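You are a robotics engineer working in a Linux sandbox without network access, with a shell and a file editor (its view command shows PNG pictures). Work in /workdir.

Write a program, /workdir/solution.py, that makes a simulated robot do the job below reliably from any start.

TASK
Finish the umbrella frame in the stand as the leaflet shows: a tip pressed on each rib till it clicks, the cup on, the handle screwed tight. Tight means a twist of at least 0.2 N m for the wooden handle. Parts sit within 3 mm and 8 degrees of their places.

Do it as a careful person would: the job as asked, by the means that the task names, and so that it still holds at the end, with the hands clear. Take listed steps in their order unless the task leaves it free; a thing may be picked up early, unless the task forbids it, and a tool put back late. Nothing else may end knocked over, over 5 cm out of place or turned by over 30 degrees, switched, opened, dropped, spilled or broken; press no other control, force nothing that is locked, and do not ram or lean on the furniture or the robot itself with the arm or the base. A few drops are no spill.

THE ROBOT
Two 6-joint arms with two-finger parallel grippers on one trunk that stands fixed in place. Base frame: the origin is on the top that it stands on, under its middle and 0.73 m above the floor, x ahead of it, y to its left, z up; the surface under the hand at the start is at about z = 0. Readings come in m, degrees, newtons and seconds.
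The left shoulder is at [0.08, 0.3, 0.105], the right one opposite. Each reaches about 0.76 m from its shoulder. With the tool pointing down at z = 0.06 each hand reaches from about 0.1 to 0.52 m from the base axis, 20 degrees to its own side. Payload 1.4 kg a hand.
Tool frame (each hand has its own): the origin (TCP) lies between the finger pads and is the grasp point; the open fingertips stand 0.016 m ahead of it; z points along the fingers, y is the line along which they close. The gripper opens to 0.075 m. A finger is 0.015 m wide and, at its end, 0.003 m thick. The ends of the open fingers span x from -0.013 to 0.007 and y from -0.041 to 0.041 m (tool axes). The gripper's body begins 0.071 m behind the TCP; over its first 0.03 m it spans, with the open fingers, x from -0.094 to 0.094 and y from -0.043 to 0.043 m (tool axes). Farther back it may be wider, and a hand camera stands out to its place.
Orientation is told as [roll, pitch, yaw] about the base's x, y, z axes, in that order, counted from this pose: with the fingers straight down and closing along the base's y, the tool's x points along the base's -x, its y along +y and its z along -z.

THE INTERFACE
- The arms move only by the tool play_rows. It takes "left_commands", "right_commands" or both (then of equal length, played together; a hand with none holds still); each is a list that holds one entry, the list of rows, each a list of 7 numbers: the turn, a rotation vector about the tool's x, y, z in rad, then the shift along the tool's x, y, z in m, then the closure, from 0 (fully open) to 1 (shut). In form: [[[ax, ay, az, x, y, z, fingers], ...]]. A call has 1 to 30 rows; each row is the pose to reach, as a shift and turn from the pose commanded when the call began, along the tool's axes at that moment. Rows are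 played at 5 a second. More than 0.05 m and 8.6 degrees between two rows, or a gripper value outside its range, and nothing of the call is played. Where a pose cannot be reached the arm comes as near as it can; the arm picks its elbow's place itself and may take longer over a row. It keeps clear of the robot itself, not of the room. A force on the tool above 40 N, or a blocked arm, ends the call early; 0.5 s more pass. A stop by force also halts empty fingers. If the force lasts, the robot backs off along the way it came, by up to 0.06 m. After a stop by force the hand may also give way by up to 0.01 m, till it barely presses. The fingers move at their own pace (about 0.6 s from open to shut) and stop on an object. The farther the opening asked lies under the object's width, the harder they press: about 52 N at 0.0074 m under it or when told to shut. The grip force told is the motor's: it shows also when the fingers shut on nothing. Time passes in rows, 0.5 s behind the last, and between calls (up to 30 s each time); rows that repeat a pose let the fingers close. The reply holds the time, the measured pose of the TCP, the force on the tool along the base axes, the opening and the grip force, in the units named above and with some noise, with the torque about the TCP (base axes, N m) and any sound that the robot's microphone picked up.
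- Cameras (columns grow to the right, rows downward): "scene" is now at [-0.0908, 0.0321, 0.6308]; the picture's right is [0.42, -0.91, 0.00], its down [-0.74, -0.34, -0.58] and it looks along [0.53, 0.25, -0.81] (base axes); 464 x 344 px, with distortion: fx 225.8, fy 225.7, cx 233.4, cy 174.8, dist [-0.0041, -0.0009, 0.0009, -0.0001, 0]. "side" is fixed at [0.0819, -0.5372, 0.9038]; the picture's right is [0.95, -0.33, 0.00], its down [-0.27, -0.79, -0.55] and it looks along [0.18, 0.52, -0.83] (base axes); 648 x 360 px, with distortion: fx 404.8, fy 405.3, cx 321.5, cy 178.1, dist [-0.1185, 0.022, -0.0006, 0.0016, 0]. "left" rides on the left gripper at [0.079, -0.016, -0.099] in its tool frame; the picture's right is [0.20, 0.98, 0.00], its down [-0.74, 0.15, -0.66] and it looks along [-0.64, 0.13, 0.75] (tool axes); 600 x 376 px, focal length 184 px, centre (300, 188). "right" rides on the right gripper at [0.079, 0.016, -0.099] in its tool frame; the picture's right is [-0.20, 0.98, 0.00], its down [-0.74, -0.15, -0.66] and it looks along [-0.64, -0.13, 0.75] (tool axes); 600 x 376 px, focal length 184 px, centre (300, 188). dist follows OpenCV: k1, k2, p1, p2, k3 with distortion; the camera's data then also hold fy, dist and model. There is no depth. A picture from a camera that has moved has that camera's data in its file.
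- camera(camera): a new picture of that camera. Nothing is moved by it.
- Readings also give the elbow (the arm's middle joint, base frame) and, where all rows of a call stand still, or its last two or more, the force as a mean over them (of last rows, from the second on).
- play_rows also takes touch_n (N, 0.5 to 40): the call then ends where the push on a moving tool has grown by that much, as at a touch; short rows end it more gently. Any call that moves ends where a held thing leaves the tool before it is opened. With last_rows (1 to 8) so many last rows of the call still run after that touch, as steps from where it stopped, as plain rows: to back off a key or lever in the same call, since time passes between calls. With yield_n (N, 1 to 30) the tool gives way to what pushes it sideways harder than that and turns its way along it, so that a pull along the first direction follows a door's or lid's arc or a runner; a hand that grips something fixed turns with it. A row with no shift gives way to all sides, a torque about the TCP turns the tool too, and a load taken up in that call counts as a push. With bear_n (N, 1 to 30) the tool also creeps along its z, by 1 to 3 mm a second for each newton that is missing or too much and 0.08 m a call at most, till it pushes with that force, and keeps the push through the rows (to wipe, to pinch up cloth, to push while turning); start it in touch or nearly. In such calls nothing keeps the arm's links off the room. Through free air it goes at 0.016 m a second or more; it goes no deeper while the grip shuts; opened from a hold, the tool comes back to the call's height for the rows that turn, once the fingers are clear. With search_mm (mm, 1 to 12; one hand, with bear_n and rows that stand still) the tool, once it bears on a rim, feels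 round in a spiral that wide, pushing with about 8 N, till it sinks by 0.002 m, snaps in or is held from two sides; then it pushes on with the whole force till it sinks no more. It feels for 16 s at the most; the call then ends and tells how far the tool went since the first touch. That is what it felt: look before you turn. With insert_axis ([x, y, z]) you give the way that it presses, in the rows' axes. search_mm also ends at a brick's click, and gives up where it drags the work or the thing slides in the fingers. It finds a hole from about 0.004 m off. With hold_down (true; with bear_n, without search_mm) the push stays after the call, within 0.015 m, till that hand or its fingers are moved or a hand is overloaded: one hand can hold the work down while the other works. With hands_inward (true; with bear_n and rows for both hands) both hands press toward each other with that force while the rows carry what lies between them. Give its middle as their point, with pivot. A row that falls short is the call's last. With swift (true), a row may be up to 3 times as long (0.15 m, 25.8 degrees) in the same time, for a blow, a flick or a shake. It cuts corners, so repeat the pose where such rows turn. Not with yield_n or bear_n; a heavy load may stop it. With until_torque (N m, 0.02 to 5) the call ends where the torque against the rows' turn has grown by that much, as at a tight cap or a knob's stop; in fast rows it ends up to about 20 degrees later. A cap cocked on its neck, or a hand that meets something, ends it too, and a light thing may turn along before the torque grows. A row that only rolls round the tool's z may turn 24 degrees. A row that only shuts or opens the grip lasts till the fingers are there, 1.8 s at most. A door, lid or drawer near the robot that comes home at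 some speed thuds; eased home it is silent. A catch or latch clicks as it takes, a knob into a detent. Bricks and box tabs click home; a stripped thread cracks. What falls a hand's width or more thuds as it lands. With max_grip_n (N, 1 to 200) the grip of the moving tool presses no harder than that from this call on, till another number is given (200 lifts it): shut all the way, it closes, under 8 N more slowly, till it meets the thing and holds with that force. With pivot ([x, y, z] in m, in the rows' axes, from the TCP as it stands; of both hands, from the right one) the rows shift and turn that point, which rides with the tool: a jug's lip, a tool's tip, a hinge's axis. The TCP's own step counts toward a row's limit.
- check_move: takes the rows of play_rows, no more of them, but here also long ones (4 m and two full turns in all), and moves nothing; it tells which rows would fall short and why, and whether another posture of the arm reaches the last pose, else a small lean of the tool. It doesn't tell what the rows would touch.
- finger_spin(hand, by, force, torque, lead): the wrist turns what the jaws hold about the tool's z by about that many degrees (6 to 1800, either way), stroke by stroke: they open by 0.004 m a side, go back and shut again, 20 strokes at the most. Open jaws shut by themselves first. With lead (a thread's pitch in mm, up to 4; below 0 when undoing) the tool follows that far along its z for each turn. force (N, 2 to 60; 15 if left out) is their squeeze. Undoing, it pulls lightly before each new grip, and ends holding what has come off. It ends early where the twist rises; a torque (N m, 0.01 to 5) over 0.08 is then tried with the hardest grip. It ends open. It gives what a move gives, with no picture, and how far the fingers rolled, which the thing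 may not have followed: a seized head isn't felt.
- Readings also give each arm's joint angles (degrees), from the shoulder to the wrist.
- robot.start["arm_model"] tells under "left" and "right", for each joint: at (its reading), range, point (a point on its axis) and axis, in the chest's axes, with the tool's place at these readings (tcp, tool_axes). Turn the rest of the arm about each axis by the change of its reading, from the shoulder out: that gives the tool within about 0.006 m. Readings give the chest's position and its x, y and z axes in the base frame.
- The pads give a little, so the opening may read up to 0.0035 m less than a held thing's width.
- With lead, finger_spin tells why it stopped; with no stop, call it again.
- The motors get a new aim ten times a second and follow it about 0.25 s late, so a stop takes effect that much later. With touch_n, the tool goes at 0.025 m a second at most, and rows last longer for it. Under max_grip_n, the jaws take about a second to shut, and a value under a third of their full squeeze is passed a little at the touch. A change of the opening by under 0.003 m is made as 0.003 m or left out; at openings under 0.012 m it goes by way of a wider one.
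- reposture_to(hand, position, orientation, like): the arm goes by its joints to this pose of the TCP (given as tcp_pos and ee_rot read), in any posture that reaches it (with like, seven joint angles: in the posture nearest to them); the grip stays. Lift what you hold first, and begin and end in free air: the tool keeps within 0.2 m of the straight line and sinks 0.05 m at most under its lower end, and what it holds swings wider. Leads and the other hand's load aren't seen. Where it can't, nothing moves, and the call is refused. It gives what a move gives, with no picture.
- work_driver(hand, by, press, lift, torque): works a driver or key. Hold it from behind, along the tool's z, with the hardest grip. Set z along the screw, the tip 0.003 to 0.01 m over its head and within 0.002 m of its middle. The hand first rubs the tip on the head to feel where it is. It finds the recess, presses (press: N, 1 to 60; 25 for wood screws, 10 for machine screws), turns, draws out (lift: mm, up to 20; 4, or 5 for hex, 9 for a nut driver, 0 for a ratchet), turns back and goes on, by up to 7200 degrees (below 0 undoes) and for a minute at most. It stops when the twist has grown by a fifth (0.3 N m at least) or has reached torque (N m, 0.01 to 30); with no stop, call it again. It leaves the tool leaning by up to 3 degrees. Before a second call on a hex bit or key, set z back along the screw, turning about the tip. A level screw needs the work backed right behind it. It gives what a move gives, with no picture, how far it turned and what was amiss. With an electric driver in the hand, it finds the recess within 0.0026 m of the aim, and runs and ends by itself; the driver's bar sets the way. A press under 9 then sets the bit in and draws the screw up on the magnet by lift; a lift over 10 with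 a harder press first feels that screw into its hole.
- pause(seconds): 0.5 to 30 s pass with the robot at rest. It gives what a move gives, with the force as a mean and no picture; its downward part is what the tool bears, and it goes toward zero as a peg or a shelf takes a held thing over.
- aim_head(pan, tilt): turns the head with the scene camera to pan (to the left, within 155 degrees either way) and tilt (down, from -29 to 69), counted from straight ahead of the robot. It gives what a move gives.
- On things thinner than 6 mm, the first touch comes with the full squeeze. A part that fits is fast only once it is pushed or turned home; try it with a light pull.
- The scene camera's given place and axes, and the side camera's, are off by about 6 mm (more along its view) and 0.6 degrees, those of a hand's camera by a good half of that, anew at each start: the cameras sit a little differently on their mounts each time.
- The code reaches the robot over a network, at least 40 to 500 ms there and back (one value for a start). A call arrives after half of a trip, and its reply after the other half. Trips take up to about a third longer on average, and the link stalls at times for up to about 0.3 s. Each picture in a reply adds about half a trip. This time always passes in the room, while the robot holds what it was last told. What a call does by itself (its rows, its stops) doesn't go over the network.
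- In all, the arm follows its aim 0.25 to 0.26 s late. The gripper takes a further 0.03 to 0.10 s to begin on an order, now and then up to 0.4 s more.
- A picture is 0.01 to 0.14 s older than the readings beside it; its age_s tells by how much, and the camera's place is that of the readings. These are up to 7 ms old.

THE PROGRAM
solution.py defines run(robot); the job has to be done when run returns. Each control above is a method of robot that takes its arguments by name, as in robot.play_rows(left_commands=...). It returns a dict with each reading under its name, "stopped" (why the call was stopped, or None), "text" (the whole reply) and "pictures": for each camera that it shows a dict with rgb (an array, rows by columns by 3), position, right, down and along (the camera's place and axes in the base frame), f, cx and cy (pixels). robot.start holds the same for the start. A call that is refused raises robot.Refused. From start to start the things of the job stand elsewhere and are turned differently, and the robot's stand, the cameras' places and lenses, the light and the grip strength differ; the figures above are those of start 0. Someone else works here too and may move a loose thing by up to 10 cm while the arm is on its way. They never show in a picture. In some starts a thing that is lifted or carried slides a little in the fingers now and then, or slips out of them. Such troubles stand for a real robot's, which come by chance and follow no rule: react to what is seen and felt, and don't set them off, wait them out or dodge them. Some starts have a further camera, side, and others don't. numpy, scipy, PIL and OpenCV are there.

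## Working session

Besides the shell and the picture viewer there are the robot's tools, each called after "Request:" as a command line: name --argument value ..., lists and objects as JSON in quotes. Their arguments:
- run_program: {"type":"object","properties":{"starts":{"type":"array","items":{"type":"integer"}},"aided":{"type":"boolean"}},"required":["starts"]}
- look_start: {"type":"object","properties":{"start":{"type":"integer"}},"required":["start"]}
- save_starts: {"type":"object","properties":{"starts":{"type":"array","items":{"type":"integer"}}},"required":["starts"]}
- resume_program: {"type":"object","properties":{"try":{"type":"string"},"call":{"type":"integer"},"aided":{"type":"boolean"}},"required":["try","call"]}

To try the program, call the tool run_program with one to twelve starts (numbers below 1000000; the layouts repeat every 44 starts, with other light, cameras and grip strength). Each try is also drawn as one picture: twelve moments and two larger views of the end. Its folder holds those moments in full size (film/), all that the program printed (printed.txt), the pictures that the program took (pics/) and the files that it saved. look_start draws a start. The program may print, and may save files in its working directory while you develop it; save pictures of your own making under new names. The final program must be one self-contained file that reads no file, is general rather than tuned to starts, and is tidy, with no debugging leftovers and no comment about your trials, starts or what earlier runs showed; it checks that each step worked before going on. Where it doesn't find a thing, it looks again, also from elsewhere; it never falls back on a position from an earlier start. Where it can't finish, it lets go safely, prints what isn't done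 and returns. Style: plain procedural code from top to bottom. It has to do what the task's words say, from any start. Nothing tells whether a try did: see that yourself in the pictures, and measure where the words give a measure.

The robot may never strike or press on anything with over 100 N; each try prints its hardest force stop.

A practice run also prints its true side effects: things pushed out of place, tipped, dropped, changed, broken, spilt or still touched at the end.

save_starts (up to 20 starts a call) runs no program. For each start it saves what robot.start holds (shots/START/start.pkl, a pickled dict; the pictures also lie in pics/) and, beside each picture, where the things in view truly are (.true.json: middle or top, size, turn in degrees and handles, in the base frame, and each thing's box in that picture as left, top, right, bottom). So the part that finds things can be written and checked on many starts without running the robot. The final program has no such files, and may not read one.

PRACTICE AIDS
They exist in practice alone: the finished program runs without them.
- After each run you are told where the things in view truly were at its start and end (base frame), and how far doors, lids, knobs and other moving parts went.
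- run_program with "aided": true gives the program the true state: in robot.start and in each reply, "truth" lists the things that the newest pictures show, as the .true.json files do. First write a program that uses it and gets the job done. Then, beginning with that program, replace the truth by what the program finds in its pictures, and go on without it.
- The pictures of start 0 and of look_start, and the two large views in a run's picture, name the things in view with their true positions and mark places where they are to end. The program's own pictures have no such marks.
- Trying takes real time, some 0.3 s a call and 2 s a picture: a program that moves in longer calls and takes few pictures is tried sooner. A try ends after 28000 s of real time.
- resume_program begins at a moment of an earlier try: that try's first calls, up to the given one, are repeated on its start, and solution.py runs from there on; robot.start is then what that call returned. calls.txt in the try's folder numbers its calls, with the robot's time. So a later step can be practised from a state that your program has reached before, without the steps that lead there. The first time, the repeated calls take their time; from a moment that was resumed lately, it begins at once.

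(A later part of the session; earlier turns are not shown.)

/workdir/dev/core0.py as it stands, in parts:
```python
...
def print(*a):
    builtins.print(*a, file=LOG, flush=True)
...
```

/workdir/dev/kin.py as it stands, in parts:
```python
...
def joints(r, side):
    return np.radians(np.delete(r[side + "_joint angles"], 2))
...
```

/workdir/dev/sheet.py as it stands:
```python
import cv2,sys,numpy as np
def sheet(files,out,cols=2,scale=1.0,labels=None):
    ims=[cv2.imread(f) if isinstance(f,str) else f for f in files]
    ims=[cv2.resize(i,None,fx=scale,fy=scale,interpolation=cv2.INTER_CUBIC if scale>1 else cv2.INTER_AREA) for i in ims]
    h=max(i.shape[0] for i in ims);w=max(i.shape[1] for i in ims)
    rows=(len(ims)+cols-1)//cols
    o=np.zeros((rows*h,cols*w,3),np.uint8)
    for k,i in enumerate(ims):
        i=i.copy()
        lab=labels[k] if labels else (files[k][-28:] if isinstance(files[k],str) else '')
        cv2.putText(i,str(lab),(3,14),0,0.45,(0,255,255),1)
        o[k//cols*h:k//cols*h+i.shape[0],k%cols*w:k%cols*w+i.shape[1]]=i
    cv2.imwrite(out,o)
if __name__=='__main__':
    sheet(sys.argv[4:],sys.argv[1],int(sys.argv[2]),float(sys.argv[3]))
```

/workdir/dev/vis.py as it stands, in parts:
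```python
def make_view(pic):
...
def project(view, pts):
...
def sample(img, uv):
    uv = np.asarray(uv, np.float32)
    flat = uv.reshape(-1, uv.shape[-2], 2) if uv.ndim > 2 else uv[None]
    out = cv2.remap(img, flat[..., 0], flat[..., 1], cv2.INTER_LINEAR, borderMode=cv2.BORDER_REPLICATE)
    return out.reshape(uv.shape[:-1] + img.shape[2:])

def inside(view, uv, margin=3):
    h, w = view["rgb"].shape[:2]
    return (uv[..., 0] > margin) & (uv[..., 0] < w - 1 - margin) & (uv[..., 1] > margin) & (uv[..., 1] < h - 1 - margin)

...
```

View /workdir/dev/a.png

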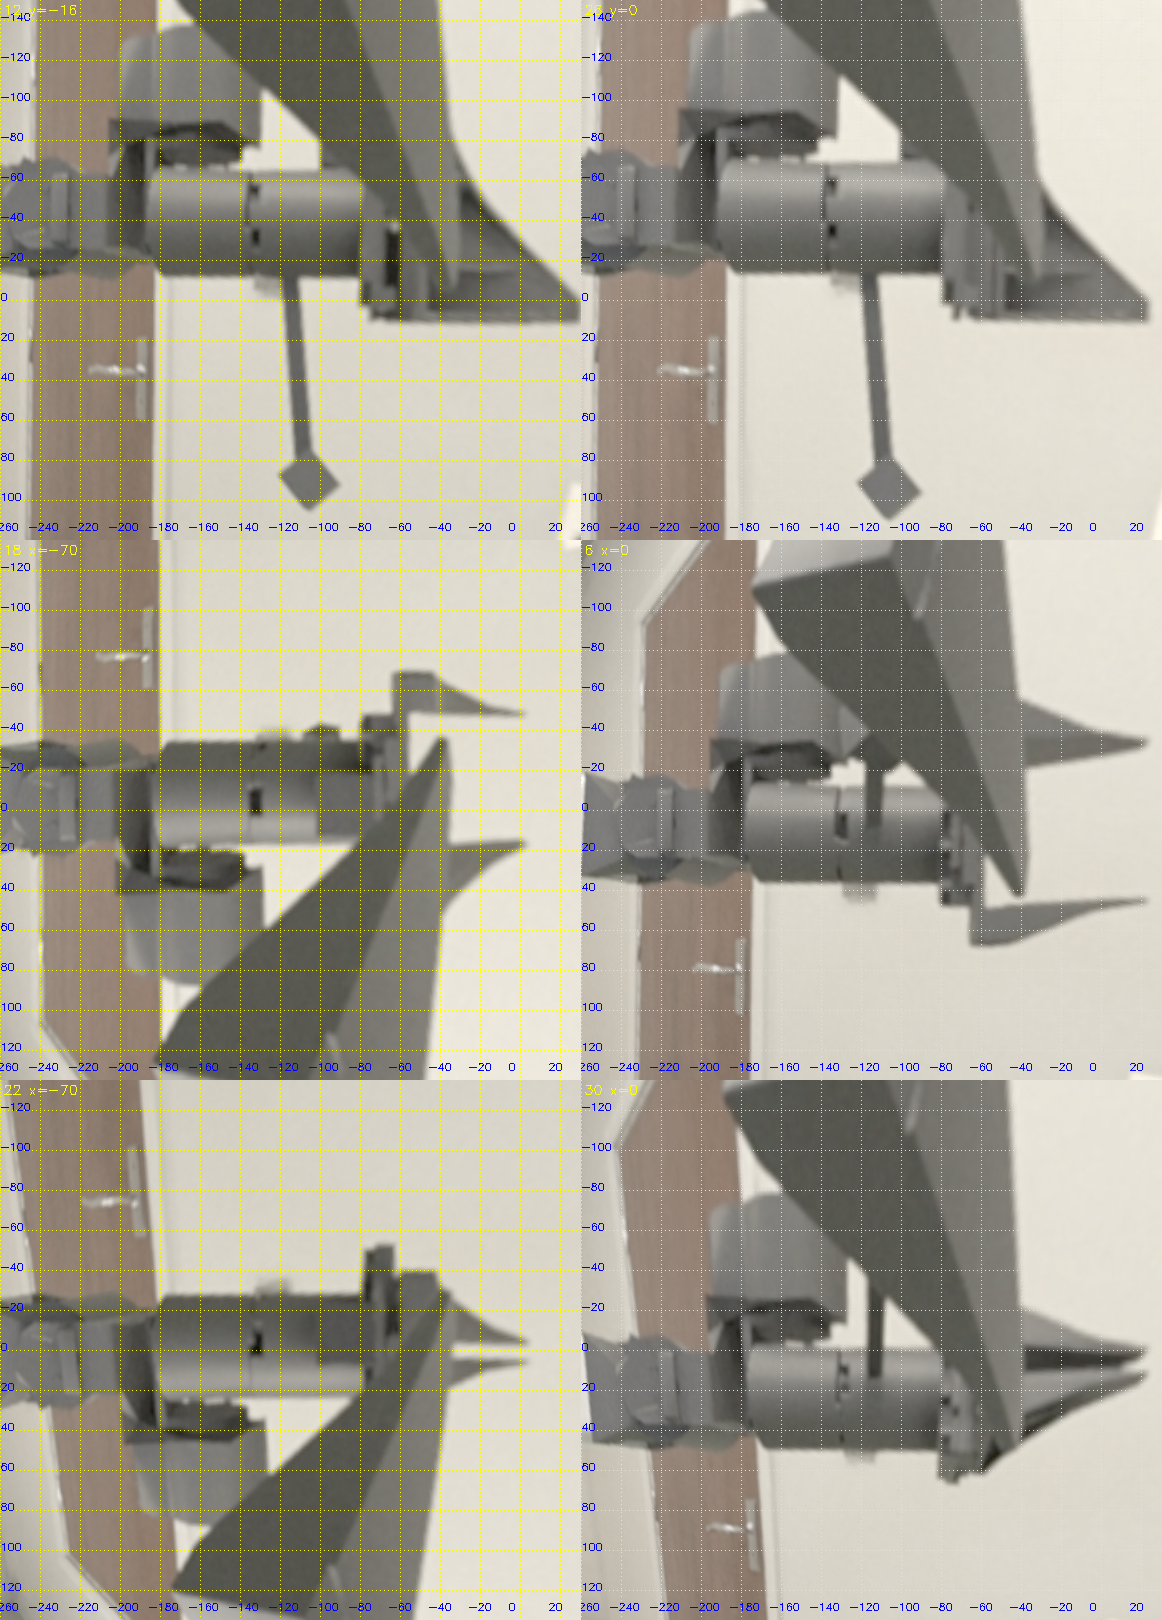

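```bash
cd /workdir/dev; cat > t11.py <<'E'
exec(open('/workdir/dev/common.py').read())
def top(v,z=0,s=0.004):
    yy,xx=np.meshgrid(np.arange(0.8,-0.8,-s),np.arange(0.9,-0.3,-s))
    uv=project(v,np.stack([xx,yy,0*xx+z],-1))
    im=sample(v['rgb'][...,::-1].astype(np.uint8).copy(),uv).copy();im[~inside(v,uv,0)]=0
    for x in np.arange(-0.2,0.9,0.2): im[int(round((0.9-x)/s)),::4]=(0,255,255)
    for y in np.arange(-0.6,0.7,0.2): im[::4,int(round((0.8-y)/s))]=(0,255,255)
    return im
ims=[];lab=[]
for k in (0,1,2,3,5,8,11,15,19,22,27,31):
    s=pickle.load(open(f'/workdir/shots/{k}/start.pkl','rb'))
    ims.append(top(make_view(s['pictures']['side'])));lab.append(k)
sheet(ims,'a.png',4,1,labels=lab)
for k in range(34):
    T={}
    for f in glob.glob(f'/workdir/shots/{k}/pics/*.true.json'):
        for t in json.load(open(f))['things']: T[(t['name'],tuple(t['centre']))]=t
    g=lambda n:[t for t in T.values() if n in t['name']]
    st=np.array(g('stand')[0]['centre'][:2]);lf=g('leaflet')
    print(k,st,[(t['centre'][:2],t['yaw']) for t in lf],[((np.array(t['centre'][:2])-st).round(3).tolist(),t['yaw']) for t in g('handle board')], 'maxx',max(t['centre'][0] for t in T.values() if 'leaflet' not in t['name']))
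E
python t11.py
```

```text
0 [0.287 0.02 ] [([0.517, -0.251], -85.0)] [([-0.008, -0.169], -94.0)] maxx 0.538
1 [ 0.287 -0.03 ] [([0.503, -0.289], -92.0)] [([0.01, -0.204], -90.0)] maxx 0.343
2 [ 0.387 -0.03 ] [([0.618, -0.314], -89.0)] [([-0.004, -0.188], -101.0)] maxx 0.522
3 [ 0.387 -0.13 ] [([0.616, -0.39], -86.0)] [([-0.015, -0.203], -100.0)] maxx 0.556
4 [ 0.337 -0.03 ] [([0.561, -0.31], -84.0)] [([0.002, -0.19], -105.0)] maxx 0.471
5 [0.337 0.07 ] [([0.559, -0.177], -85.0)] [([0.014, -0.203], -91.0)] maxx 0.499
6 [ 0.387 -0.03 ] [([0.606, -0.306], -90.0)] [([0.007, -0.204], -93.0)] maxx 0.538
7 [0.387 0.12 ] [([0.602, -0.153], -91.0)] [([0.001, -0.181], -90.0)] maxx 0.539
8 [0.387 0.12 ] [([0.616, -0.155], -86.0)] [([0.011, -0.196], -88.0)] maxx 0.594
9 [ 0.337 -0.03 ] [([0.563, -0.275], -94.0)] [([-0.011, -0.17], -83.0)] maxx 0.439
10 [0.387 0.07 ] [([0.617, -0.208], -90.0)] [([0.004, -0.164], -84.0)] maxx 0.561
11 [ 0.387 -0.03 ] [([0.602, -0.277], -86.0)] [([-0.011, -0.18], -85.0)] maxx 0.529
12 [0.337 0.02 ] [([0.572, -0.24], -90.0)] [([-0.029, -0.184], -106.0)] maxx 0.44
13 [ 0.387 -0.13 ] [([0.614, -0.414], -85.0)] [([0.002, -0.191], -73.0)] maxx 0.515
14 [ 0.387 -0.03 ] [([0.604, -0.288], -96.0)] [([0.004, -0.203], -85.0)] maxx 0.557
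15 [ 0.387 -0.08 ] [([0.618, -0.312], -86.0)] [([-0.011, -0.197], -105.0)] maxx 0.626
16 [ 0.287 -0.03 ] [([0.521, -0.299], -87.0)] [([0.014, -0.177], -96.0)] maxx 0.447
17 [0.287 0.12 ] [([0.518, -0.168], -92.0)] [([0.025, -0.16], -89.0)] maxx 0.519
18 [0.237 0.02 ] [([0.452, -0.263], -88.0)] [([0.004, -0.195], -92.0)] maxx 0.446
19 [ 0.337 -0.03 ] [([0.557, -0.301], -83.0)] [([0.001, -0.161], -101.0)] maxx 0.525
20 [ 0.287 -0.03 ] [([0.518, -0.262], -94.0)] [([-0.011, -0.201], -97.0)] maxx 0.312
21 [0.337 0.02 ] [([0.555, -0.213], -91.0)] [([-0.004, -0.189], -86.0)] maxx 0.463
22 [0.287 0.07 ] [([0.508, -0.175], -94.0)] [([-0.024, -0.181], -106.0)] maxx 0.468
23 [ 0.387 -0.03 ] [([0.623, -0.303], -88.0)] [([-0.024, -0.18], -75.0)] maxx 0.484
24 [0.387 0.07 ] [([0.631, -0.209], -89.0)] [([-0.008, -0.203], -91.0)] maxx 0.503
25 [0.237 0.02 ] [([0.462, -0.227], -90.0)] [([-0.018, -0.168], -96.0)] maxx 0.356
26 [0.387 0.02 ] [([0.624, -0.249], -92.0)] [([-0.014, -0.177], -98.0)] maxx 0.58
27 [0.337 0.07 ] [([0.581, -0.199], -91.0)] [([-0.022, -0.199], -91.0)] maxx 0.479
28 [0.337 0.07 ] [([0.567, -0.183], -88.0)] [([0.008, -0.161], -92.0)] maxx 0.443
29 [ 0.287 -0.03 ] [([0.523, -0.309], -87.0)] [([-0.024, -0.182], -73.0)] maxx 0.433
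30 [0.337 0.07 ] [([0.572, -0.19], -90.0)] [([-0.027, -0.198], -108.0)] maxx 0.57
31 [0.337 0.02 ] [([0.569, -0.229], -89.0)] [([-0.028, -0.194], -118.0)] maxx 0.417
32 [ 0.387 -0.03 ] [([0.628, -0.27], -91.0)] [([0.003, -0.174], -95.0)] maxx 0.412
33 [0.387 0.02 ] [([0.61, -0.266], -87.0)] [([0.002, -0.188], -94.0)] maxx 0.651
```

View /workdir/dev/a.png

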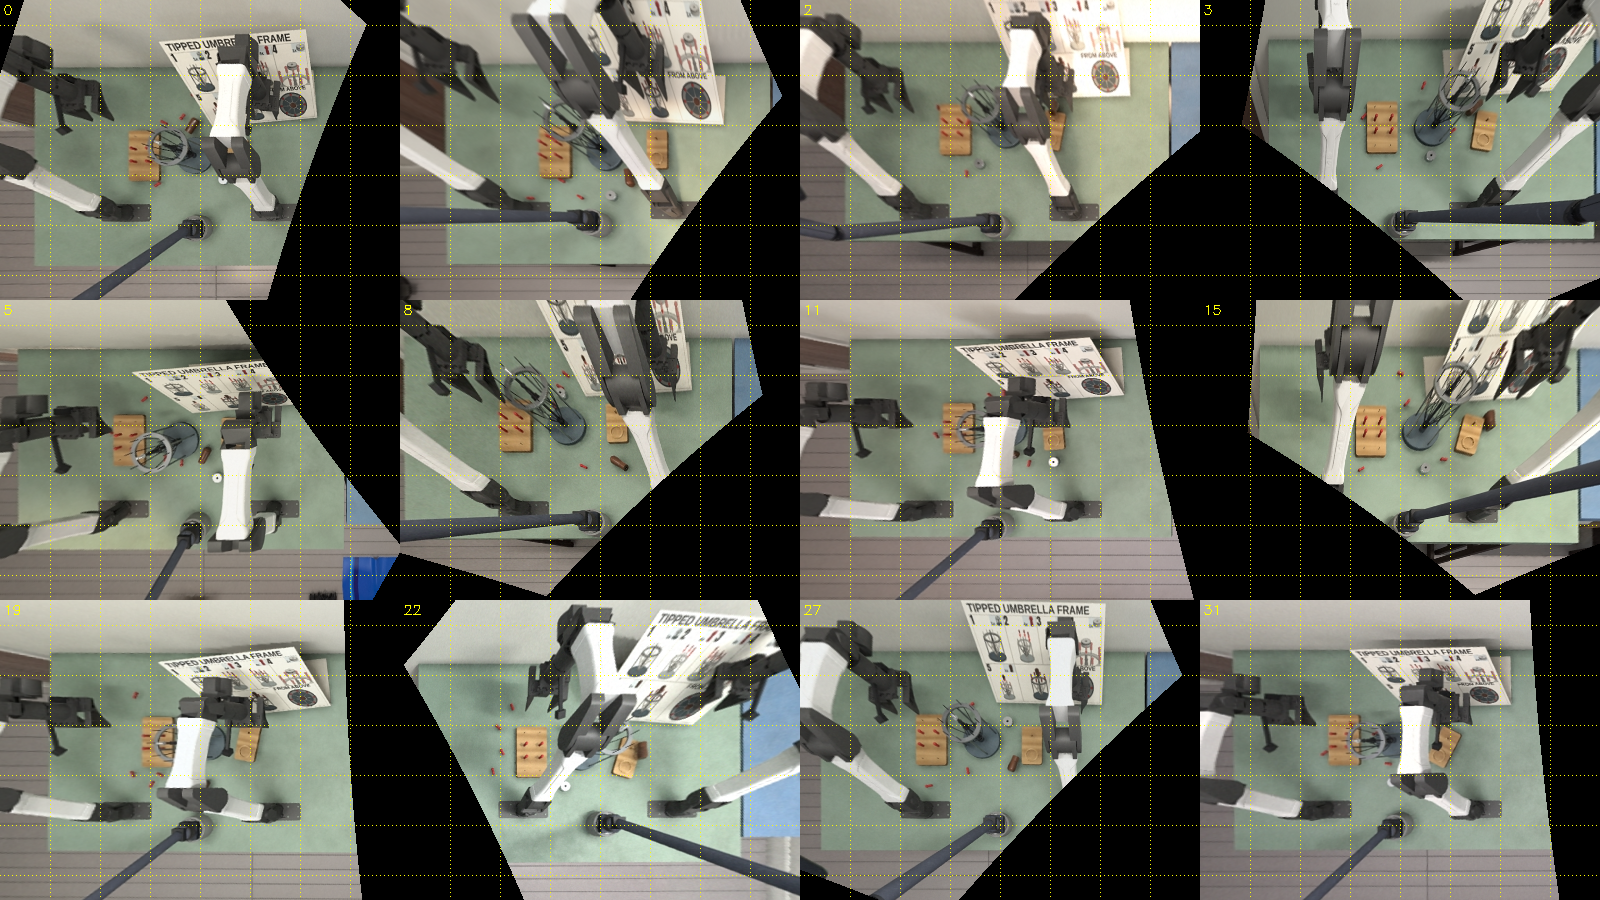

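```bash
mkdir -p /workdir/src; cd /workdir/src; cat > 00_head.py <<'E'
"""Finishes the umbrella frame: eight tips pressed on the ribs, the cup on the stud, the handle screwed tight.

The stand serves as the measuring frame: each arm is calibrated on pictures of it, and while one hand
brings a part the other hand's camera watches from the side. Lengths are in metres, angles in radians.
"""
import itertools
import math
import pickle, builtins, time  #dbg

import cv2
import numpy as np
from scipy.optimize import least_squares
from scipy.sparse.csgraph import dijkstra
from scipy.spatial.distance import cdist
from scipy.spatial.transform import Rotation

LINK = {}   # the robot and its last readings
ARM = {}    # for each side: commanded pose, opening, calibration, camera mount, what it holds
WORLD = {}  # the stand, wall, leaflet, boards and loose parts, as last seen

UP = np.array([0.0, 0.0, 1.0])
SIGN = {"left": 1.0, "right": -1.0}
OTHER = {"left": "right", "right": "left"}
DEG = math.pi / 180
RANDOM = np.random.default_rng(0)
np.set_printoptions(precision=4, suppress=True, linewidth=200)  #dbg
DBG = {"log": [], "file": None, "t0": time.time()}  #dbg
def log(*a):  #dbg
    if DBG["file"] is None: DBG["file"] = open("log.txt", "w")  #dbg
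    builtins.print("[%d %.0fs]" % (len(DBG["log"]) - 1, LINK.get("reply", {}).get("t", 0)), *a, file=DBG["file"], flush=True)  #dbg
def mm(v):  #dbg
    return np.round(np.array(v) * 1000, 1)  #dbg
def note(tag, r):  #dbg
    import copy  #dbg
    d = {k: v for k, v in r.items() if k != "pictures"}  #dbg
    d["tag"] = tag  #dbg
    d["state"] = pickle.dumps((ARM, {k: v for k, v in WORLD.items() if k != "views"}))  #dbg
    d["pictures"] = {c: dict(p) for c, p in r.get("pictures", {}).items()}  #dbg
    if "truth" in r: DBG["truth"] = r["truth"]  #dbg
    DBG["log"].append(d)  #dbg
def dump():  #dbg
    log("real time", round(time.time() - DBG["t0"]), "cpu", round(time.process_time()))  #dbg
    pickle.dump(DBG["log"], open("log.pkl", "wb"))  #dbg
    pickle.dump((ARM, {k: v for k, v in WORLD.items() if k != "views"}), open("state.pkl", "wb"))  #dbg
def truth(name, near):  #dbg
    ts = [t for t in DBG.get("truth", []) if name in t["name"] and "board" not in t["name"] and "leaflet" not in t["name"] and (name == "cup" or "cup" not in t["name"])]  #dbg
    if not ts: return None  #dbg
    t = min(ts, key=lambda t: np.linalg.norm(np.array(t["centre"]) - near))  #dbg
    return t["centre"], t["yaw"], t["tilt"]  #dbg
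E
cat > 10_kin.py <<'E'


# ---------------------------------------------------------------- rotations and kinematics

DOWN_POSE = np.diag([-1.0, 1.0, -1.0])
BASE_X, BASE_Y, SHOULDER_OUT, SHOULDER_Z = 0.06, 0.3, 0.02, 0.105
UPPER, FORE, FORE_BEND, WRIST = 0.264, 0.2522, 13.76 * DEG, 0.0739
TCP_FROM_WRIST = np.array([0.044, 0.0, 0.1663])
LIMITS = np.radians([[-148, 173], [-88, 118], [2, 175], [-88, 88], [2, 178], [-118, 118]])
STIFFNESS = np.array([80.0, 80, 80, 10, 10, 10])
FRICTION_LAG = np.radians([0.45, 0.85, 1.05, 1.1, 0.8, 0.8])
BACKLASH = np.radians([0.2, 0.06, 0.06, 0.06, 0.05, 0.05])
CAL_SIGMA = np.r_[np.radians([1, 1, 1.5, 2.5, 2.5, 3]), 0.008, 0.008, 0.002, [0.0015] * 3]


def rot(v):
    return cv2.Rodrigues(np.asarray(v, float))[0]


def rotvec(R):
    return Rotation.from_matrix(R).as_rotvec()


def rx(a):
    c, s = math.cos(a), math.sin(a)
    return np.array([[1, 0, 0], [0, c, -s], [0, s, c]])


def ry(a):
    c, s = math.cos(a), math.sin(a)
    return np.array([[c, 0, s], [0, 1, 0], [-s, 0, c]])


def rz(a):
    c, s = math.cos(a), math.sin(a)
    return np.array([[c, -s, 0], [s, c, 0], [0, 0, 1]])


def norm(v):
    return float(np.linalg.norm(v))


def unit(v):
    return np.asarray(v, float) / (norm(v) + 1e-12)


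def heading(yaw):
    return np.array([math.cos(yaw), math.sin(yaw), 0.0])


def yaw_of(v):
    return math.atan2(v[1], v[0])


def angle_between(a, b):
    return math.atan2(norm(np.cross(a, b)), float(a @ b))


def turn_onto(a, b):
    """The least rotation that takes direction a to direction b."""
    return rot(unit(np.cross(a, b)) * angle_between(a, b))


def tool_axes(yaw, lean):
    """Tool axes with level jaws and the fingers leaning from straight down toward the heading yaw."""
    return rz(yaw) @ ry(-lean) @ DOWN_POSE


def arm_base(side):
    return np.array([BASE_X, SIGN[side] * BASE_Y, 0.0])


def chain(side, q):
    """Shoulder, elbow, wrist, the crossing of the last two axes, the fifth axis, the TCP and the tool's axes."""
    s = SIGN[side]
    R = rz(-s * q[0])
    shoulder = arm_base(side) + UP * SHOULDER_Z + R[:, 0] * SHOULDER_OUT
    elbow = shoulder + (R @ ry(q[1]))[:, 2] * UPPER
    wrist = elbow + (R @ ry(q[1] + q[2] - FORE_BEND))[:, 2] * FORE
    R = R @ ry(q[1] + q[2] + q[3])
    cross = wrist + R[:, 2] * WRIST
    axes = R @ rx(-s * (q[4] - math.pi / 2)) @ rz(-s * q[5])
    return shoulder, elbow, wrist, cross, R[:, 0], cross + axes @ TCP_FROM_WRIST, axes


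def fk(side, q):
    return chain(side, q)[5:]


def ik(side, p, R):
    s = SIGN[side]
    w = p - R @ TCP_FROM_WRIST - arm_base(side) - UP * SHOULDER_Z
    M = rz(-yaw_of(w)) @ R
    pitch = math.atan2(M[0, 2], M[2, 2]) % (2 * math.pi)
    u = math.hypot(w[0], w[1]) - SHOULDER_OUT - WRIST * math.sin(pitch)
    v = w[2] - WRIST * math.cos(pitch)
    c = (u * u + v * v - UPPER ** 2 - FORE ** 2) / (2 * UPPER * FORE)
    if abs(c) > 1:
        return None
    bend = math.acos(c)
    q2 = math.atan2(u, v) - math.atan2(FORE * math.sin(bend), UPPER + FORE * c)
    q3 = bend + FORE_BEND
    q5 = math.pi / 2 + s * math.asin(max(-1.0, min(1.0, M[1, 2])))
    return np.array([-s * yaw_of(w), q2, q3, pitch - q2 - q3, q5, -s * math.atan2(M[1, 0], M[1, 1])])


def slack(q):
    """How far the joints are from their ends, from a stretched elbow and from the wrist's dead point."""
    if q is None:
        return -1.0
    return float(min((q - LIMITS[:, 0]).min(), (LIMITS[:, 1] - q).min(), q[2] - 30 * DEG, 72 * DEG - abs(q[4] - math.pi / 2)))


def jacobian(side, q, point):
    """Shift of a point of the tool, and turn of the tool, for each joint's turn."""
    p, R = fk(side, q)
    steps = [fk(side, q + d) for d in np.eye(6) * 1e-6]
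    return np.array([np.r_[p2 - p + (R2 - R) @ point, rotvec(R2 @ R.T)] for p2, R2 in steps]).T / 1e-6


def true_pose(side, q, cal=None):
    """Where the tool truly is at these joint readings: with joint, base and tool offsets."""
    cal = ARM[side]["cal"] if cal is None else cal
    p, R = fk(side, q + cal[:6])
    return p + cal[6:9] + R @ cal[9:], R


def joints_for(side, p, R):
    cal = ARM[side]["cal"]
    q = ik(side, p - cal[6:9] - R @ cal[9:], R)
    return None if q is None else q - cal[:6]


def read_pose(side):
    reply = LINK["reply"]
    turn = Rotation.from_euler("xyz", reply[side + "_ee_rot"], degrees=True).as_matrix()
    return np.array(reply[side + "_tcp_pos"], float), turn @ DOWN_POSE


def commanded(side):
    return ik(side, *ARM[side]["command"])


def joints_now(side):
    q = ik(side, *read_pose(side))
    return q - BACKLASH * np.tanh((commanded(side) - q) / 0.004)


def tool(side):
    return true_pose(side, joints_now(side))


def calibrate(side):
    """Fits the arm's offsets to the tool poses that its camera has measured on the stand."""
    def misfit(cal):
        rows = []
        for q, p, R in ARM[side]["seen"]:
            pm, Rm = true_pose(side, q, cal)
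            rows.append(np.r_[(pm - p) / 0.001, rotvec(Rm @ R.T) / 0.006])
        return np.r_[np.ravel(rows), cal / CAL_SIGMA]
    ARM[side]["cal"] = least_squares(misfit, ARM[side]["cal"], loss="soft_l1", f_scale=1.5, x_scale=CAL_SIGMA, max_nfev=15).x
E
cat > 20_shapes.py <<'E'


# ---------------------------------------------------------------- the things' shapes

# The stand, about the middle of its foot.
FOOT_R, FOOT_H = 0.072, 0.014
RING_OUT, RING_IN, RING_TOP, RING_BOTTOM = 0.0667, 0.0528, 0.1567, 0.1512
RIB_CIRCLE, RIB_R, RIB_TOP = 0.06, 0.0013, 0.185
POST_CIRCLE, POST_R = 0.063, 0.0028
SHAFT_R, COLLAR_TOP, STUD_TOP = 0.0037, 0.19, 0.21

# The parts are turned bodies. Heights count along the axis from the end that goes onto the frame.
# walls: (height, radius) to (height, radius), number of points; rims: height, radius, the way it faces;
# ball: height, radius; grip: height and width where the fingers take it; fill: balls (height, radius) that fill it.
SHAPES = {
    "tip": dict(height=0.027, walls=[(0.0005, 0.0043, 0.011, 0.0043, 7), (0.0128, 0.0041, 0.015, 0.0036, 2)],
                rims=[(0.0, 0.0043, -1)], ball=(0.0212, 0.0057), grip=(0.0212, 0.0114),
                fill=[(0.003, 0.0046), (0.008, 0.0046), (0.013, 0.0046), (0.0212, 0.0058)], seat=0.173),
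    "cup": dict(height=0.016, walls=[(0.002, 0.019, 0.013, 0.019, 4)],
                rims=[(0.0, 0.019, -1), (0.016, 0.018, 1)], ball=None, grip=(0.009, 0.038),
                fill=[(0.008, 0.02)], seat=0.175),
    "handle": dict(height=0.062, walls=[(0.002, 0.012, 0.044, 0.016, 9)],
                   rims=[(0.0, 0.012, -1)], ball=(0.046, 0.016), grip=(0.04, 0.031),
                   fill=[(0.01, 0.014), (0.022, 0.015), (0.034, 0.016), (0.046, 0.0165)], seat=0.191),
}
BOARD_SIZES, BOARD_TOP = ((0.2, 0.12), (0.15, 0.08)), 0.012
LEAFLET_WIDTH, LEAFLET_DEPTH, LEAFLET_HEIGHT, LEAFLET_LEAN = 0.42, 0.2, 0.268, 26 * DEG


def finger_balls():
    """Balls (x, y beyond the pad, z, radius) that fill a finger, in tool axes."""
    balls = []
    for z, thick in ((0.0145, 0.003), (0.009, 0.0036), (0.002, 0.0046), (-0.006, 0.006), (-0.015, 0.008),
                     (-0.026, 0.013), (-0.04, 0.02), (-0.055, 0.024)):
        front, back = 0.0065 - thick / 2, -0.002 - (0.0145 - z) * 1.02 + 0.6 * (thick - 0.003) * (z > -0.05)
        balls += [(x, thick / 2, z, thick / 2) for x in np.linspace(front, back, 2 + int((front - back) / 0.013))]
    return np.array(balls)


FINGER = finger_balls()
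FINGER_END = np.array([[0.006, 0.0, 0.016], [-0.003, 0.0, 0.016]])
PALM = np.array([(x, y, -0.074, 0.017) for x in (-0.081, -0.044, -0.007) for y in (-0.035, 0, 0.035)]
                + [(-0.044, 0, z, 0.036) for z in (-0.105, -0.135, -0.17)]
                + [(x, 0.016 * x / 0.08, -0.113 + 0.07 * x, 0.009) for x in (0.0, 0.016, 0.032, 0.048, 0.064)]
                + [(0.087, y, -0.106, 0.018) for y in (0.008, 0.024)])
HAND_BALLS = 2 * len(FINGER) + len(PALM)


def rib_top(k):
    return WORLD["stand"] + RIB_CIRCLE * heading(k * math.pi / 4) + UP * RIB_TOP


def part_balls(kind, base, axis):
    fill = np.array(SHAPES[kind]["fill"])
    return np.c_[base + fill[:, :1] * axis, fill[:, 1]]


def point_of(part, height):
    return part["base"] + height * part["axis"]


def middle_of(part):
    return point_of(part, SHAPES[part["kind"]]["height"] / 2)


def arm_balls(side, q, opening, held=None):
    """Balls (x, y, z, radius) that fill an arm: the fingers, the hand, the links, and last what it holds."""
    cal = ARM[side]["cal"]
    shoulder, elbow, wrist, cross, fifth, tcp, R = chain(side, q + cal[:6])
    finger = FINGER + [0, opening / 2, 0, 0]
    hand = np.vstack([finger, finger * [1, -1, 1, 1], PALM * [1, -SIGN[side], 1, 1]])
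    knuckle = elbow - 0.06 * (rz(-SIGN[side] * q[0]) @ ry(q[1] + q[2]))[:, 0]
    t = np.linspace(0, 1, 6)[:, None]
    links = np.vstack([cross - 0.062 * fifth, (wrist + cross) / 2, wrist + t * (knuckle - wrist), elbow + t * (shoulder - elbow)])
    balls = [np.c_[tcp + (hand[:, :3] + cal[9:]) @ R.T + cal[6:9], hand[:, 3]], np.c_[links + cal[6:9], np.full(len(links), 0.048)]]
    if held:
        balls.append(part_balls(held["kind"], tcp + cal[6:9] + R @ (held["base"] + cal[9:]), R @ held["axis"]))
    return np.vstack(balls)


def solid(normals, points):
    """A convex solid as 14 planes (outward normal, offset)."""
    planes = [np.r_[n, n @ p] for n, p in zip(normals, points)]
    return np.array(planes + planes[:1] * (14 - len(planes)))


def block(centre, yaw, length, width, top):
    a, b = heading(yaw), heading(yaw + math.pi / 2)
    return solid([a, -a, b, -b, UP], [centre + a * length / 2, centre - a * length / 2, centre + b * width / 2, centre - b * width / 2, UP * top])


def drum(centre, radius, top):
    sides = [heading(k * 2 * math.pi / 13) for k in range(13)]
    return solid(sides + [UP], [centre + radius * n for n in sides] + [UP * top])


def leaflet_solid():
    corner, yaw = WORLD["leaflet"]
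    back, along = heading(yaw), heading(yaw - math.pi / 2)
    face = -back * math.cos(LEAFLET_LEAN) + UP * math.sin(LEAFLET_LEAN)
    return solid([face, back, -along, along, UP],
                 [corner, corner + back * LEAFLET_DEPTH, corner, corner + along * LEAFLET_WIDTH, UP * LEAFLET_HEIGHT])


def board_under(point, margin=0.0):
    for board in WORLD["boards"]:
        local = rz(-board["yaw"]) @ (point - board["centre"])
        if abs(local[0]) < board["size"][0] / 2 + margin and abs(local[1]) < board["size"][1] / 2 + margin:
            return board
    return None


def support_under(point):
    if norm((point - WORLD["stand"])[:2]) < FOOT_R:
        return FOOT_H
    return BOARD_TOP if board_under(point) else 0.0


def frame_balls(skip=None):
    """The ribs, the stud and what is already on them; skip names a rib's number or "stud"."""
    balls = []
    for k in range(8):
        if k != skip:
            balls.append([(*(rib_top(k) - UP * d), 0.002) for d in (0.002, 0.008, 0.014, 0.02)])
            if k in WORLD["tipped"]:
                balls.append(part_balls("tip", rib_top(k) + UP * (SHAPES["tip"]["seat"] - RIB_TOP), UP))
    if skip != "stud":
        balls.append([(*(WORLD["stand"] + UP * z), r) for z, r in ((0.166, 0.008), (0.183, 0.009), (0.196, 0.005), (0.206, 0.005))])
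        balls += [part_balls(kind, WORLD["stand"] + UP * SHAPES[kind]["seat"], UP) for kind in WORLD["on stud"]]
    return np.vstack(balls)


def obstacles(side, skip=None, floor=None, other_arm=True):
    """What this arm has to keep clear of, as solids and balls; without skip, and without solids no higher than floor."""
    solids = [(0.0, solid([UP], [0 * UP])), (1.0, drum(np.zeros(3), 0.07, 0.09))]
    for s in SIGN:
        solids += [(1.0, drum(arm_base(s), 0.04, 0.07)), (0.011, block(arm_base(s), 0.0, 0.072, 0.2, 0.011))]
    balls = [[(-0.005 - 0.2 * z, 0.0, z, 0.05) for z in np.arange(0.08, 0.66, 0.05)]]
    if "stand" in WORLD:
        solids += [(FOOT_H, drum(WORLD["stand"], FOOT_R, FOOT_H)), (1.0, drum(WORLD["stand"], RING_OUT, RING_TOP))]
        solids += [(1.0, leaflet_solid()), (1.0, solid([heading(math.pi)], [heading(0) * WORLD["wall"]]))]
        solids += [(BOARD_TOP, block(b["centre"], b["yaw"], *b["size"], BOARD_TOP)) for b in WORLD["boards"]]
        balls += [board_pegs(b) for b in WORLD["boards"]] + [frame_balls(skip)]
        balls += [part_balls(p["kind"], p["base"], p["axis"]) for p in WORLD["parts"] if p is not skip]
    if other_arm:
        arm = arm_balls(OTHER[side], joints_now(OTHER[side]), ARM[OTHER[side]]["opening"])
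        balls.append(np.vstack([arm[:2 * len(FINGER):4], arm[2 * len(FINGER):]]) + [0, 0, 0, 0.02])
    return np.array([s for top, s in solids if floor is None or top > floor + 0.002]), np.vstack(balls)


def board_pegs(board):
    if board["size"] == BOARD_SIZES[0]:
        spots = [(x, y, 0.018, 0.002) for x in (-0.075, -0.025, 0.025, 0.075) for y in (-0.03, 0.03)]
    else:
        spots = [(0.04, 0.0, 0.019, 0.006)]
    return np.array([(*(board["centre"] + rz(board["yaw"]) @ s[:3]), s[3]) for s in spots])


def gaps(balls, room):
    """Each ball's distance from the nearest obstacle."""
    solids, others = room
    to_solids = (balls[:, :3] @ solids[..., :3].reshape(-1, 3).T - solids[..., 3].ravel()).reshape(len(balls), len(solids), -1)
    to_balls = cdist(balls[:, :3], others[:, :3]) - others[:, 3]
    return np.minimum(to_solids.max(2).min(1), to_balls.min(1)) - balls[:, 3]


def clearance(side, q, opening, room, held=None):
    balls = arm_balls(side, q, opening, held)
    hand, upper_arm = balls[:HAND_BALLS], balls[HAND_BALLS + 9:HAND_BALLS + 14]
    own = (cdist(hand[:, :3], upper_arm[:, :3]).min(1) - hand[:, 3]).min() - 0.045
    return min(float(gaps(np.delete(balls, [HAND_BALLS + 12, HAND_BALLS + 13], 0), room).min()), own)
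E
cat > 30_move.py <<'E'


# ---------------------------------------------------------------- moving

WIDEST = 0.075
WIGGLE = np.radians([1.6, 2.4, 2.8, 2.8, 2.4, 2.4])


def rows_to(side, poses):
    p0, R0 = ARM[side]["command"]
    closure = min(1.0, max(0.0, 1 - ARM[side]["opening"] / WIDEST))
    return {side + "_commands": [[[*map(float, rotvec(R0.T @ R)), *map(float, R0.T @ (p - p0)), closure] for p, R in poses]]}


def take(reply):
    LINK["reply"] = reply
    LINK["heard"] += str(reply.get("heard", "")) + " "
    note("move", reply)  #dbg
    if reply.get("heard"): log("   HEARD", reply["heard"])  #dbg


def anchor(side, p, R):
    """Commands a pose in absolute terms, so that the commanded pose is known exactly."""
    turn = Rotation.from_matrix(R @ DOWN_POSE.T).as_euler("xyz", degrees=True)
    like = np.insert(np.degrees(ik(side, p, R)), 2, 0.0)
    try:
        reply = LINK["robot"].reposture_to(hand=side, position=[*map(float, p)], orientation=[*map(float, turn)], like=[*map(float, like)])
    except LINK["robot"].Refused:
        log("   REFUSED anchor")  #dbg
        return
    ARM[side].update(command=(p, R), exact=not reply["stopped"])
    take(reply)


def play(side, poses, **options):
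    """Plays the poses as rows; tells whether they all were played."""
    for i in range(0, len(poses), 30):
        batch = poses[i:i + 30]
        reply = LINK["robot"].play_rows(**rows_to(side, batch), **options)
        ARM[side]["command"] = batch[-1]
        take(reply)
        if reply["stopped"] or "out of reach" in reply["text"]:
            log("   STOP", reply["stopped"], [l for l in reply["text"].split("\n") if "reach" in l])  #dbg
            ARM[side]["command"] = read_pose(side)
            for arm in ARM.values():
                arm["exact"] = False
            if not reply["stopped"]:
                anchor(side, *read_pose(side))
            return False
    return True


def in_reach(side, poses):
    """Asks the robot whether it would play these poses."""
    poses = poses[::-math.ceil(len(poses) / 30)][::-1]
    try:
        reply = LINK["robot"].check_move(**rows_to(side, poses))
    except LINK["robot"].Refused:
        log("   REFUSED check")  #dbg
        return False
    note("check", reply)  #dbg
    if "fall short" in reply["text"]: log("   CHECK", reply["text"])  #dbg
    return "fall short" not in reply["text"]


def joint_line(side, qa, qb, step=0.04, turn=8 * DEG):
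    """Poses along a straight line in the joints, no farther apart than step and turn."""
    n = 1
    while True:
        poses = [fk(side, qa + (qb - qa) * k / n) for k in range(n + 1)]
        worst = max(max(norm(b[0] - a[0]) / step, norm(rotvec(a[1].T @ b[1])) / turn) for a, b in zip(poses, poses[1:]))
        if worst < 1:
            return poses[1:]
        n = max(n + 1, math.ceil(n * worst))


def through(side, points, **pace):
    """Poses from the present command through these joint values."""
    points = [commanded(side), *points]
    return [pose for qa, qb in zip(points, points[1:]) for pose in joint_line(side, qa, qb, **pace)]


def led(q, before):
    """The command that brings joints with friction from before to q."""
    return q + np.tanh((q - before) / 0.002) * FRICTION_LAG


def find_way(side, start, goal, room, refused):
    """Joint values to pass through on a short way that keeps clear of the room, or None."""
    arm = ARM[side]
    opening = max(arm["opening"], LINK["reply"][side + "_grip_width"])
    ends = [(fk(side, q)[0], clearance(side, q, opening, room, arm["held"])) for q in (start, goal)]

    def free(q):
        p = fk(side, q)[0]
        need = min(0.022, *(0.8 * gap - 0.002 + 0.15 * norm(p - end) for end, gap in ends))
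        return clearance(side, q, opening, room, arm["held"]) >= need

    def open_between(qa, qb):
        n = 2 + int(norm((qb - qa) * weights) / 0.012)
        return all(free(qa + (qb - qa) * t) for t in RANDOM.permutation(np.arange(1, n) / n))

    weights = np.array([0.45, 0.4, 0.35, 0.25, 0.18, 0.13])
    nodes, verdicts = [start, goal], {(0, 1): False} if refused else {}
    for spread in (0, 0.15, 0.3, 0.5, 0.7):
        if spread:
            for _ in range(40):
                q = start + (goal - start) * RANDOM.choice([0, 1, RANDOM.random()], p=[0.3, 0.3, 0.4])
                q = q + spread * (RANDOM.normal(size=6) * [0.8, 0.7, 0.7, 0.7, 0.7, 0.7] + [0, -0.7, -0.3, 0, 0, 0])
                if slack(q) > min(2 * DEG, slack(start), slack(goal)) and free(q):
                    nodes.append(q)
        cost = cdist(nodes * weights, nodes * weights) + 0.02
        for _ in range(60):
            for edge, is_open in verdicts.items():
                if not is_open:
                    cost[edge] = cost[edge[::-1]] = 0
            length, before = dijkstra(cost, indices=0, return_predecessors=True)
            if not np.isfinite(length[1]):
                break
            way = [1]
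            while way[0]:
                way.insert(0, before[way[0]])
            for edge in map(tuple, map(sorted, zip(way, way[1:]))):
                if edge not in verdicts:
                    verdicts[edge] = open_between(nodes[edge[0]], nodes[edge[1]])
                if not verdicts[edge]:
                    break
            else:
                return [nodes[i] for i in way[1:]]
    return None


def travel(side, goal, opening=None):
    """Takes the arm to these joint values by a way that keeps clear of everything; tells whether it arrived."""
    if opening is not None and opening != ARM[side]["opening"]:
        ARM[side]["opening"] = opening
    for attempt in range(4):
        start = joints_now(side)
        way = find_way(side, start, goal, obstacles(side), attempt > 0)
        if way is None:
            log("   NO WAY", side, np.degrees(goal))  #dbg
            return False
        points = [q for q in way[:-1] for _ in range(2)] + [led(goal, ([start] + way)[-2])] * 2
        poses = through(side, points)
        if in_reach(side, poses):
            return play(side, poses)
    return False


def slide(side, p, R, step=0.012):
    """Takes the tool along a straight line."""
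    p0, R0 = tool(side)
    turn = rotvec(R @ R0.T)
    n = math.ceil(max(norm(p - p0) / step, norm(turn) / (5 * DEG), 1))
    line = [joints_for(side, p0 + (p - p0) * k / n, rot(turn * k / n) @ R0) for k in range(n + 1)]
    if any(q is None for q in line):
        return False
    points = [led(q, before) for before, q in zip(line, line[1:])]
    return play(side, through(side, points + points[-1:]))


def settle(side, p, R, tolerance, tries=4):
    """Comes down on a pose again and again, each time aiming off by the last miss, as the joints stick."""
    goal = joints_for(side, p, R)
    lower = joints_for(side, p - UP * 0.005, R)
    if goal is None or lower is None:
        return False
    ways = np.where(np.abs(lower - goal) > 1e-4, np.sign(lower - goal), 1.0)
    aim = goal + ways * FRICTION_LAG
    for attempt in range(tries):
        back = aim - ways * WIGGLE
        if not play(side, through(side, [back, back, aim - 0.3 * ways * WIGGLE, aim, aim], step=0.02)):
            return False
        miss = tool(side)[0] - p
        log("      settle", mm(miss))  #dbg
        if norm(miss[:2]) < tolerance and abs(miss[2]) < 0.002:
            break
        aim = aim + (goal - joints_now(side)) * (0.7 if attempt else 1.0)
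    return True


def creep(side, shift, step=0.003):
    """Goes on by a small shift, keeping the lead that the command has over the joints."""
    p, R = tool(side)
    n = math.ceil(norm(shift) / step)
    line = [joints_for(side, p + shift * k / n, R) for k in range(n + 1)]
    if any(q is None for q in line):
        return False
    points = [commanded(side) + q - line[0] for q in line[1:]]
    return play(side, through(side, points + points[-1:]))


def bearing(side, q, point, force, torque=0.0):
    """The command under which soft joints at q push down at a point of the tool and twist about the vertical."""
    return q + jacobian(side, q + ARM[side]["cal"][:6], point).T @ np.array([0, 0, -force, 0, 0, torque]) / STIFFNESS


def grip(side, opening, **options):
    """Opens or shuts the fingers where they are; tells how wide they end."""
    ARM[side]["opening"] = opening
    play(side, [ARM[side]["command"]] * 3, **options)
    return LINK["reply"][side + "_grip_width"]


def park(side):
    """Takes an arm out to its own side, high above the table."""
    goal = np.radians([-55, -38, 85, 60, 90, 0])
    if norm(goal - joints_now(side)) > 0.1 and not travel(side, goal, None if ARM[side]["held"] else WIDEST):
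        return False
    if not ARM[side]["exact"]:
        anchor(side, *fk(side, goal))
    return True
E
python - <<'E'
import pickle,numpy as np
exec(open('/workdir/src/00_head.py').read()+open('/workdir/src/10_kin.py').read())
print(fk('left',np.radians([-55, -38, 85, 60, 90, 0])), chain('left',np.radians([-55, -38, 85, 60, 90, 0]))[:4])
for k in range(34):
    s=pickle.load(open(f'/workdir/shots/{k}/start.pkl','rb'))
    if k<3 or abs(s['right_tcp_pos'][0]-0.4)>0.01 or abs(s['left_tcp_pos'][0]-0.4)>0.01 or abs(s['right_tcp_pos'][2]-0.12)>0.015: print(k,s['left_tcp_pos'],s['right_tcp_pos'],s['right_ee_rot'],s['head pan, tilt'])
E
```

```text
(array([0.1819, 0.4741, 0.4117]), array([[-0.1677, -0.8192,  0.5485],
       [-0.2395,  0.5736,  0.7834],
       [-0.9563,  0.    , -0.2924]])) (array([0.0715, 0.3164, 0.105 ]), array([-0.0218,  0.1832,  0.313 ]), array([0.0575, 0.2965, 0.524 ]), array([0.0981, 0.3544, 0.5024]))
0 [0.397, 0.2938, 0.1126] [0.3986, -0.2943, 0.1214] [0.9, 1.0, 1.0] [24.9, 54.3]
1 [0.398, 0.2927, 0.1177] [0.397, -0.2946, 0.1245] [0.8, 1.0, 1.3] [24.2, 58.9]
2 [0.3984, 0.2925, 0.1131] [0.3986, -0.2945, 0.1214] [0.9, 1.0, 0.9] [-14.8, 47.3]
18 [0.3977, 0.2932, 0.116] [0.3063, -0.2945, 0.124] [0.7, 0.9, -0.5] [7.6, 64.7]
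25 [0.3984, 0.2938, 0.1156] [0.3058, -0.2946, 0.124] [0.7, 1.0, -0.4] [14.0, 65.1]
```

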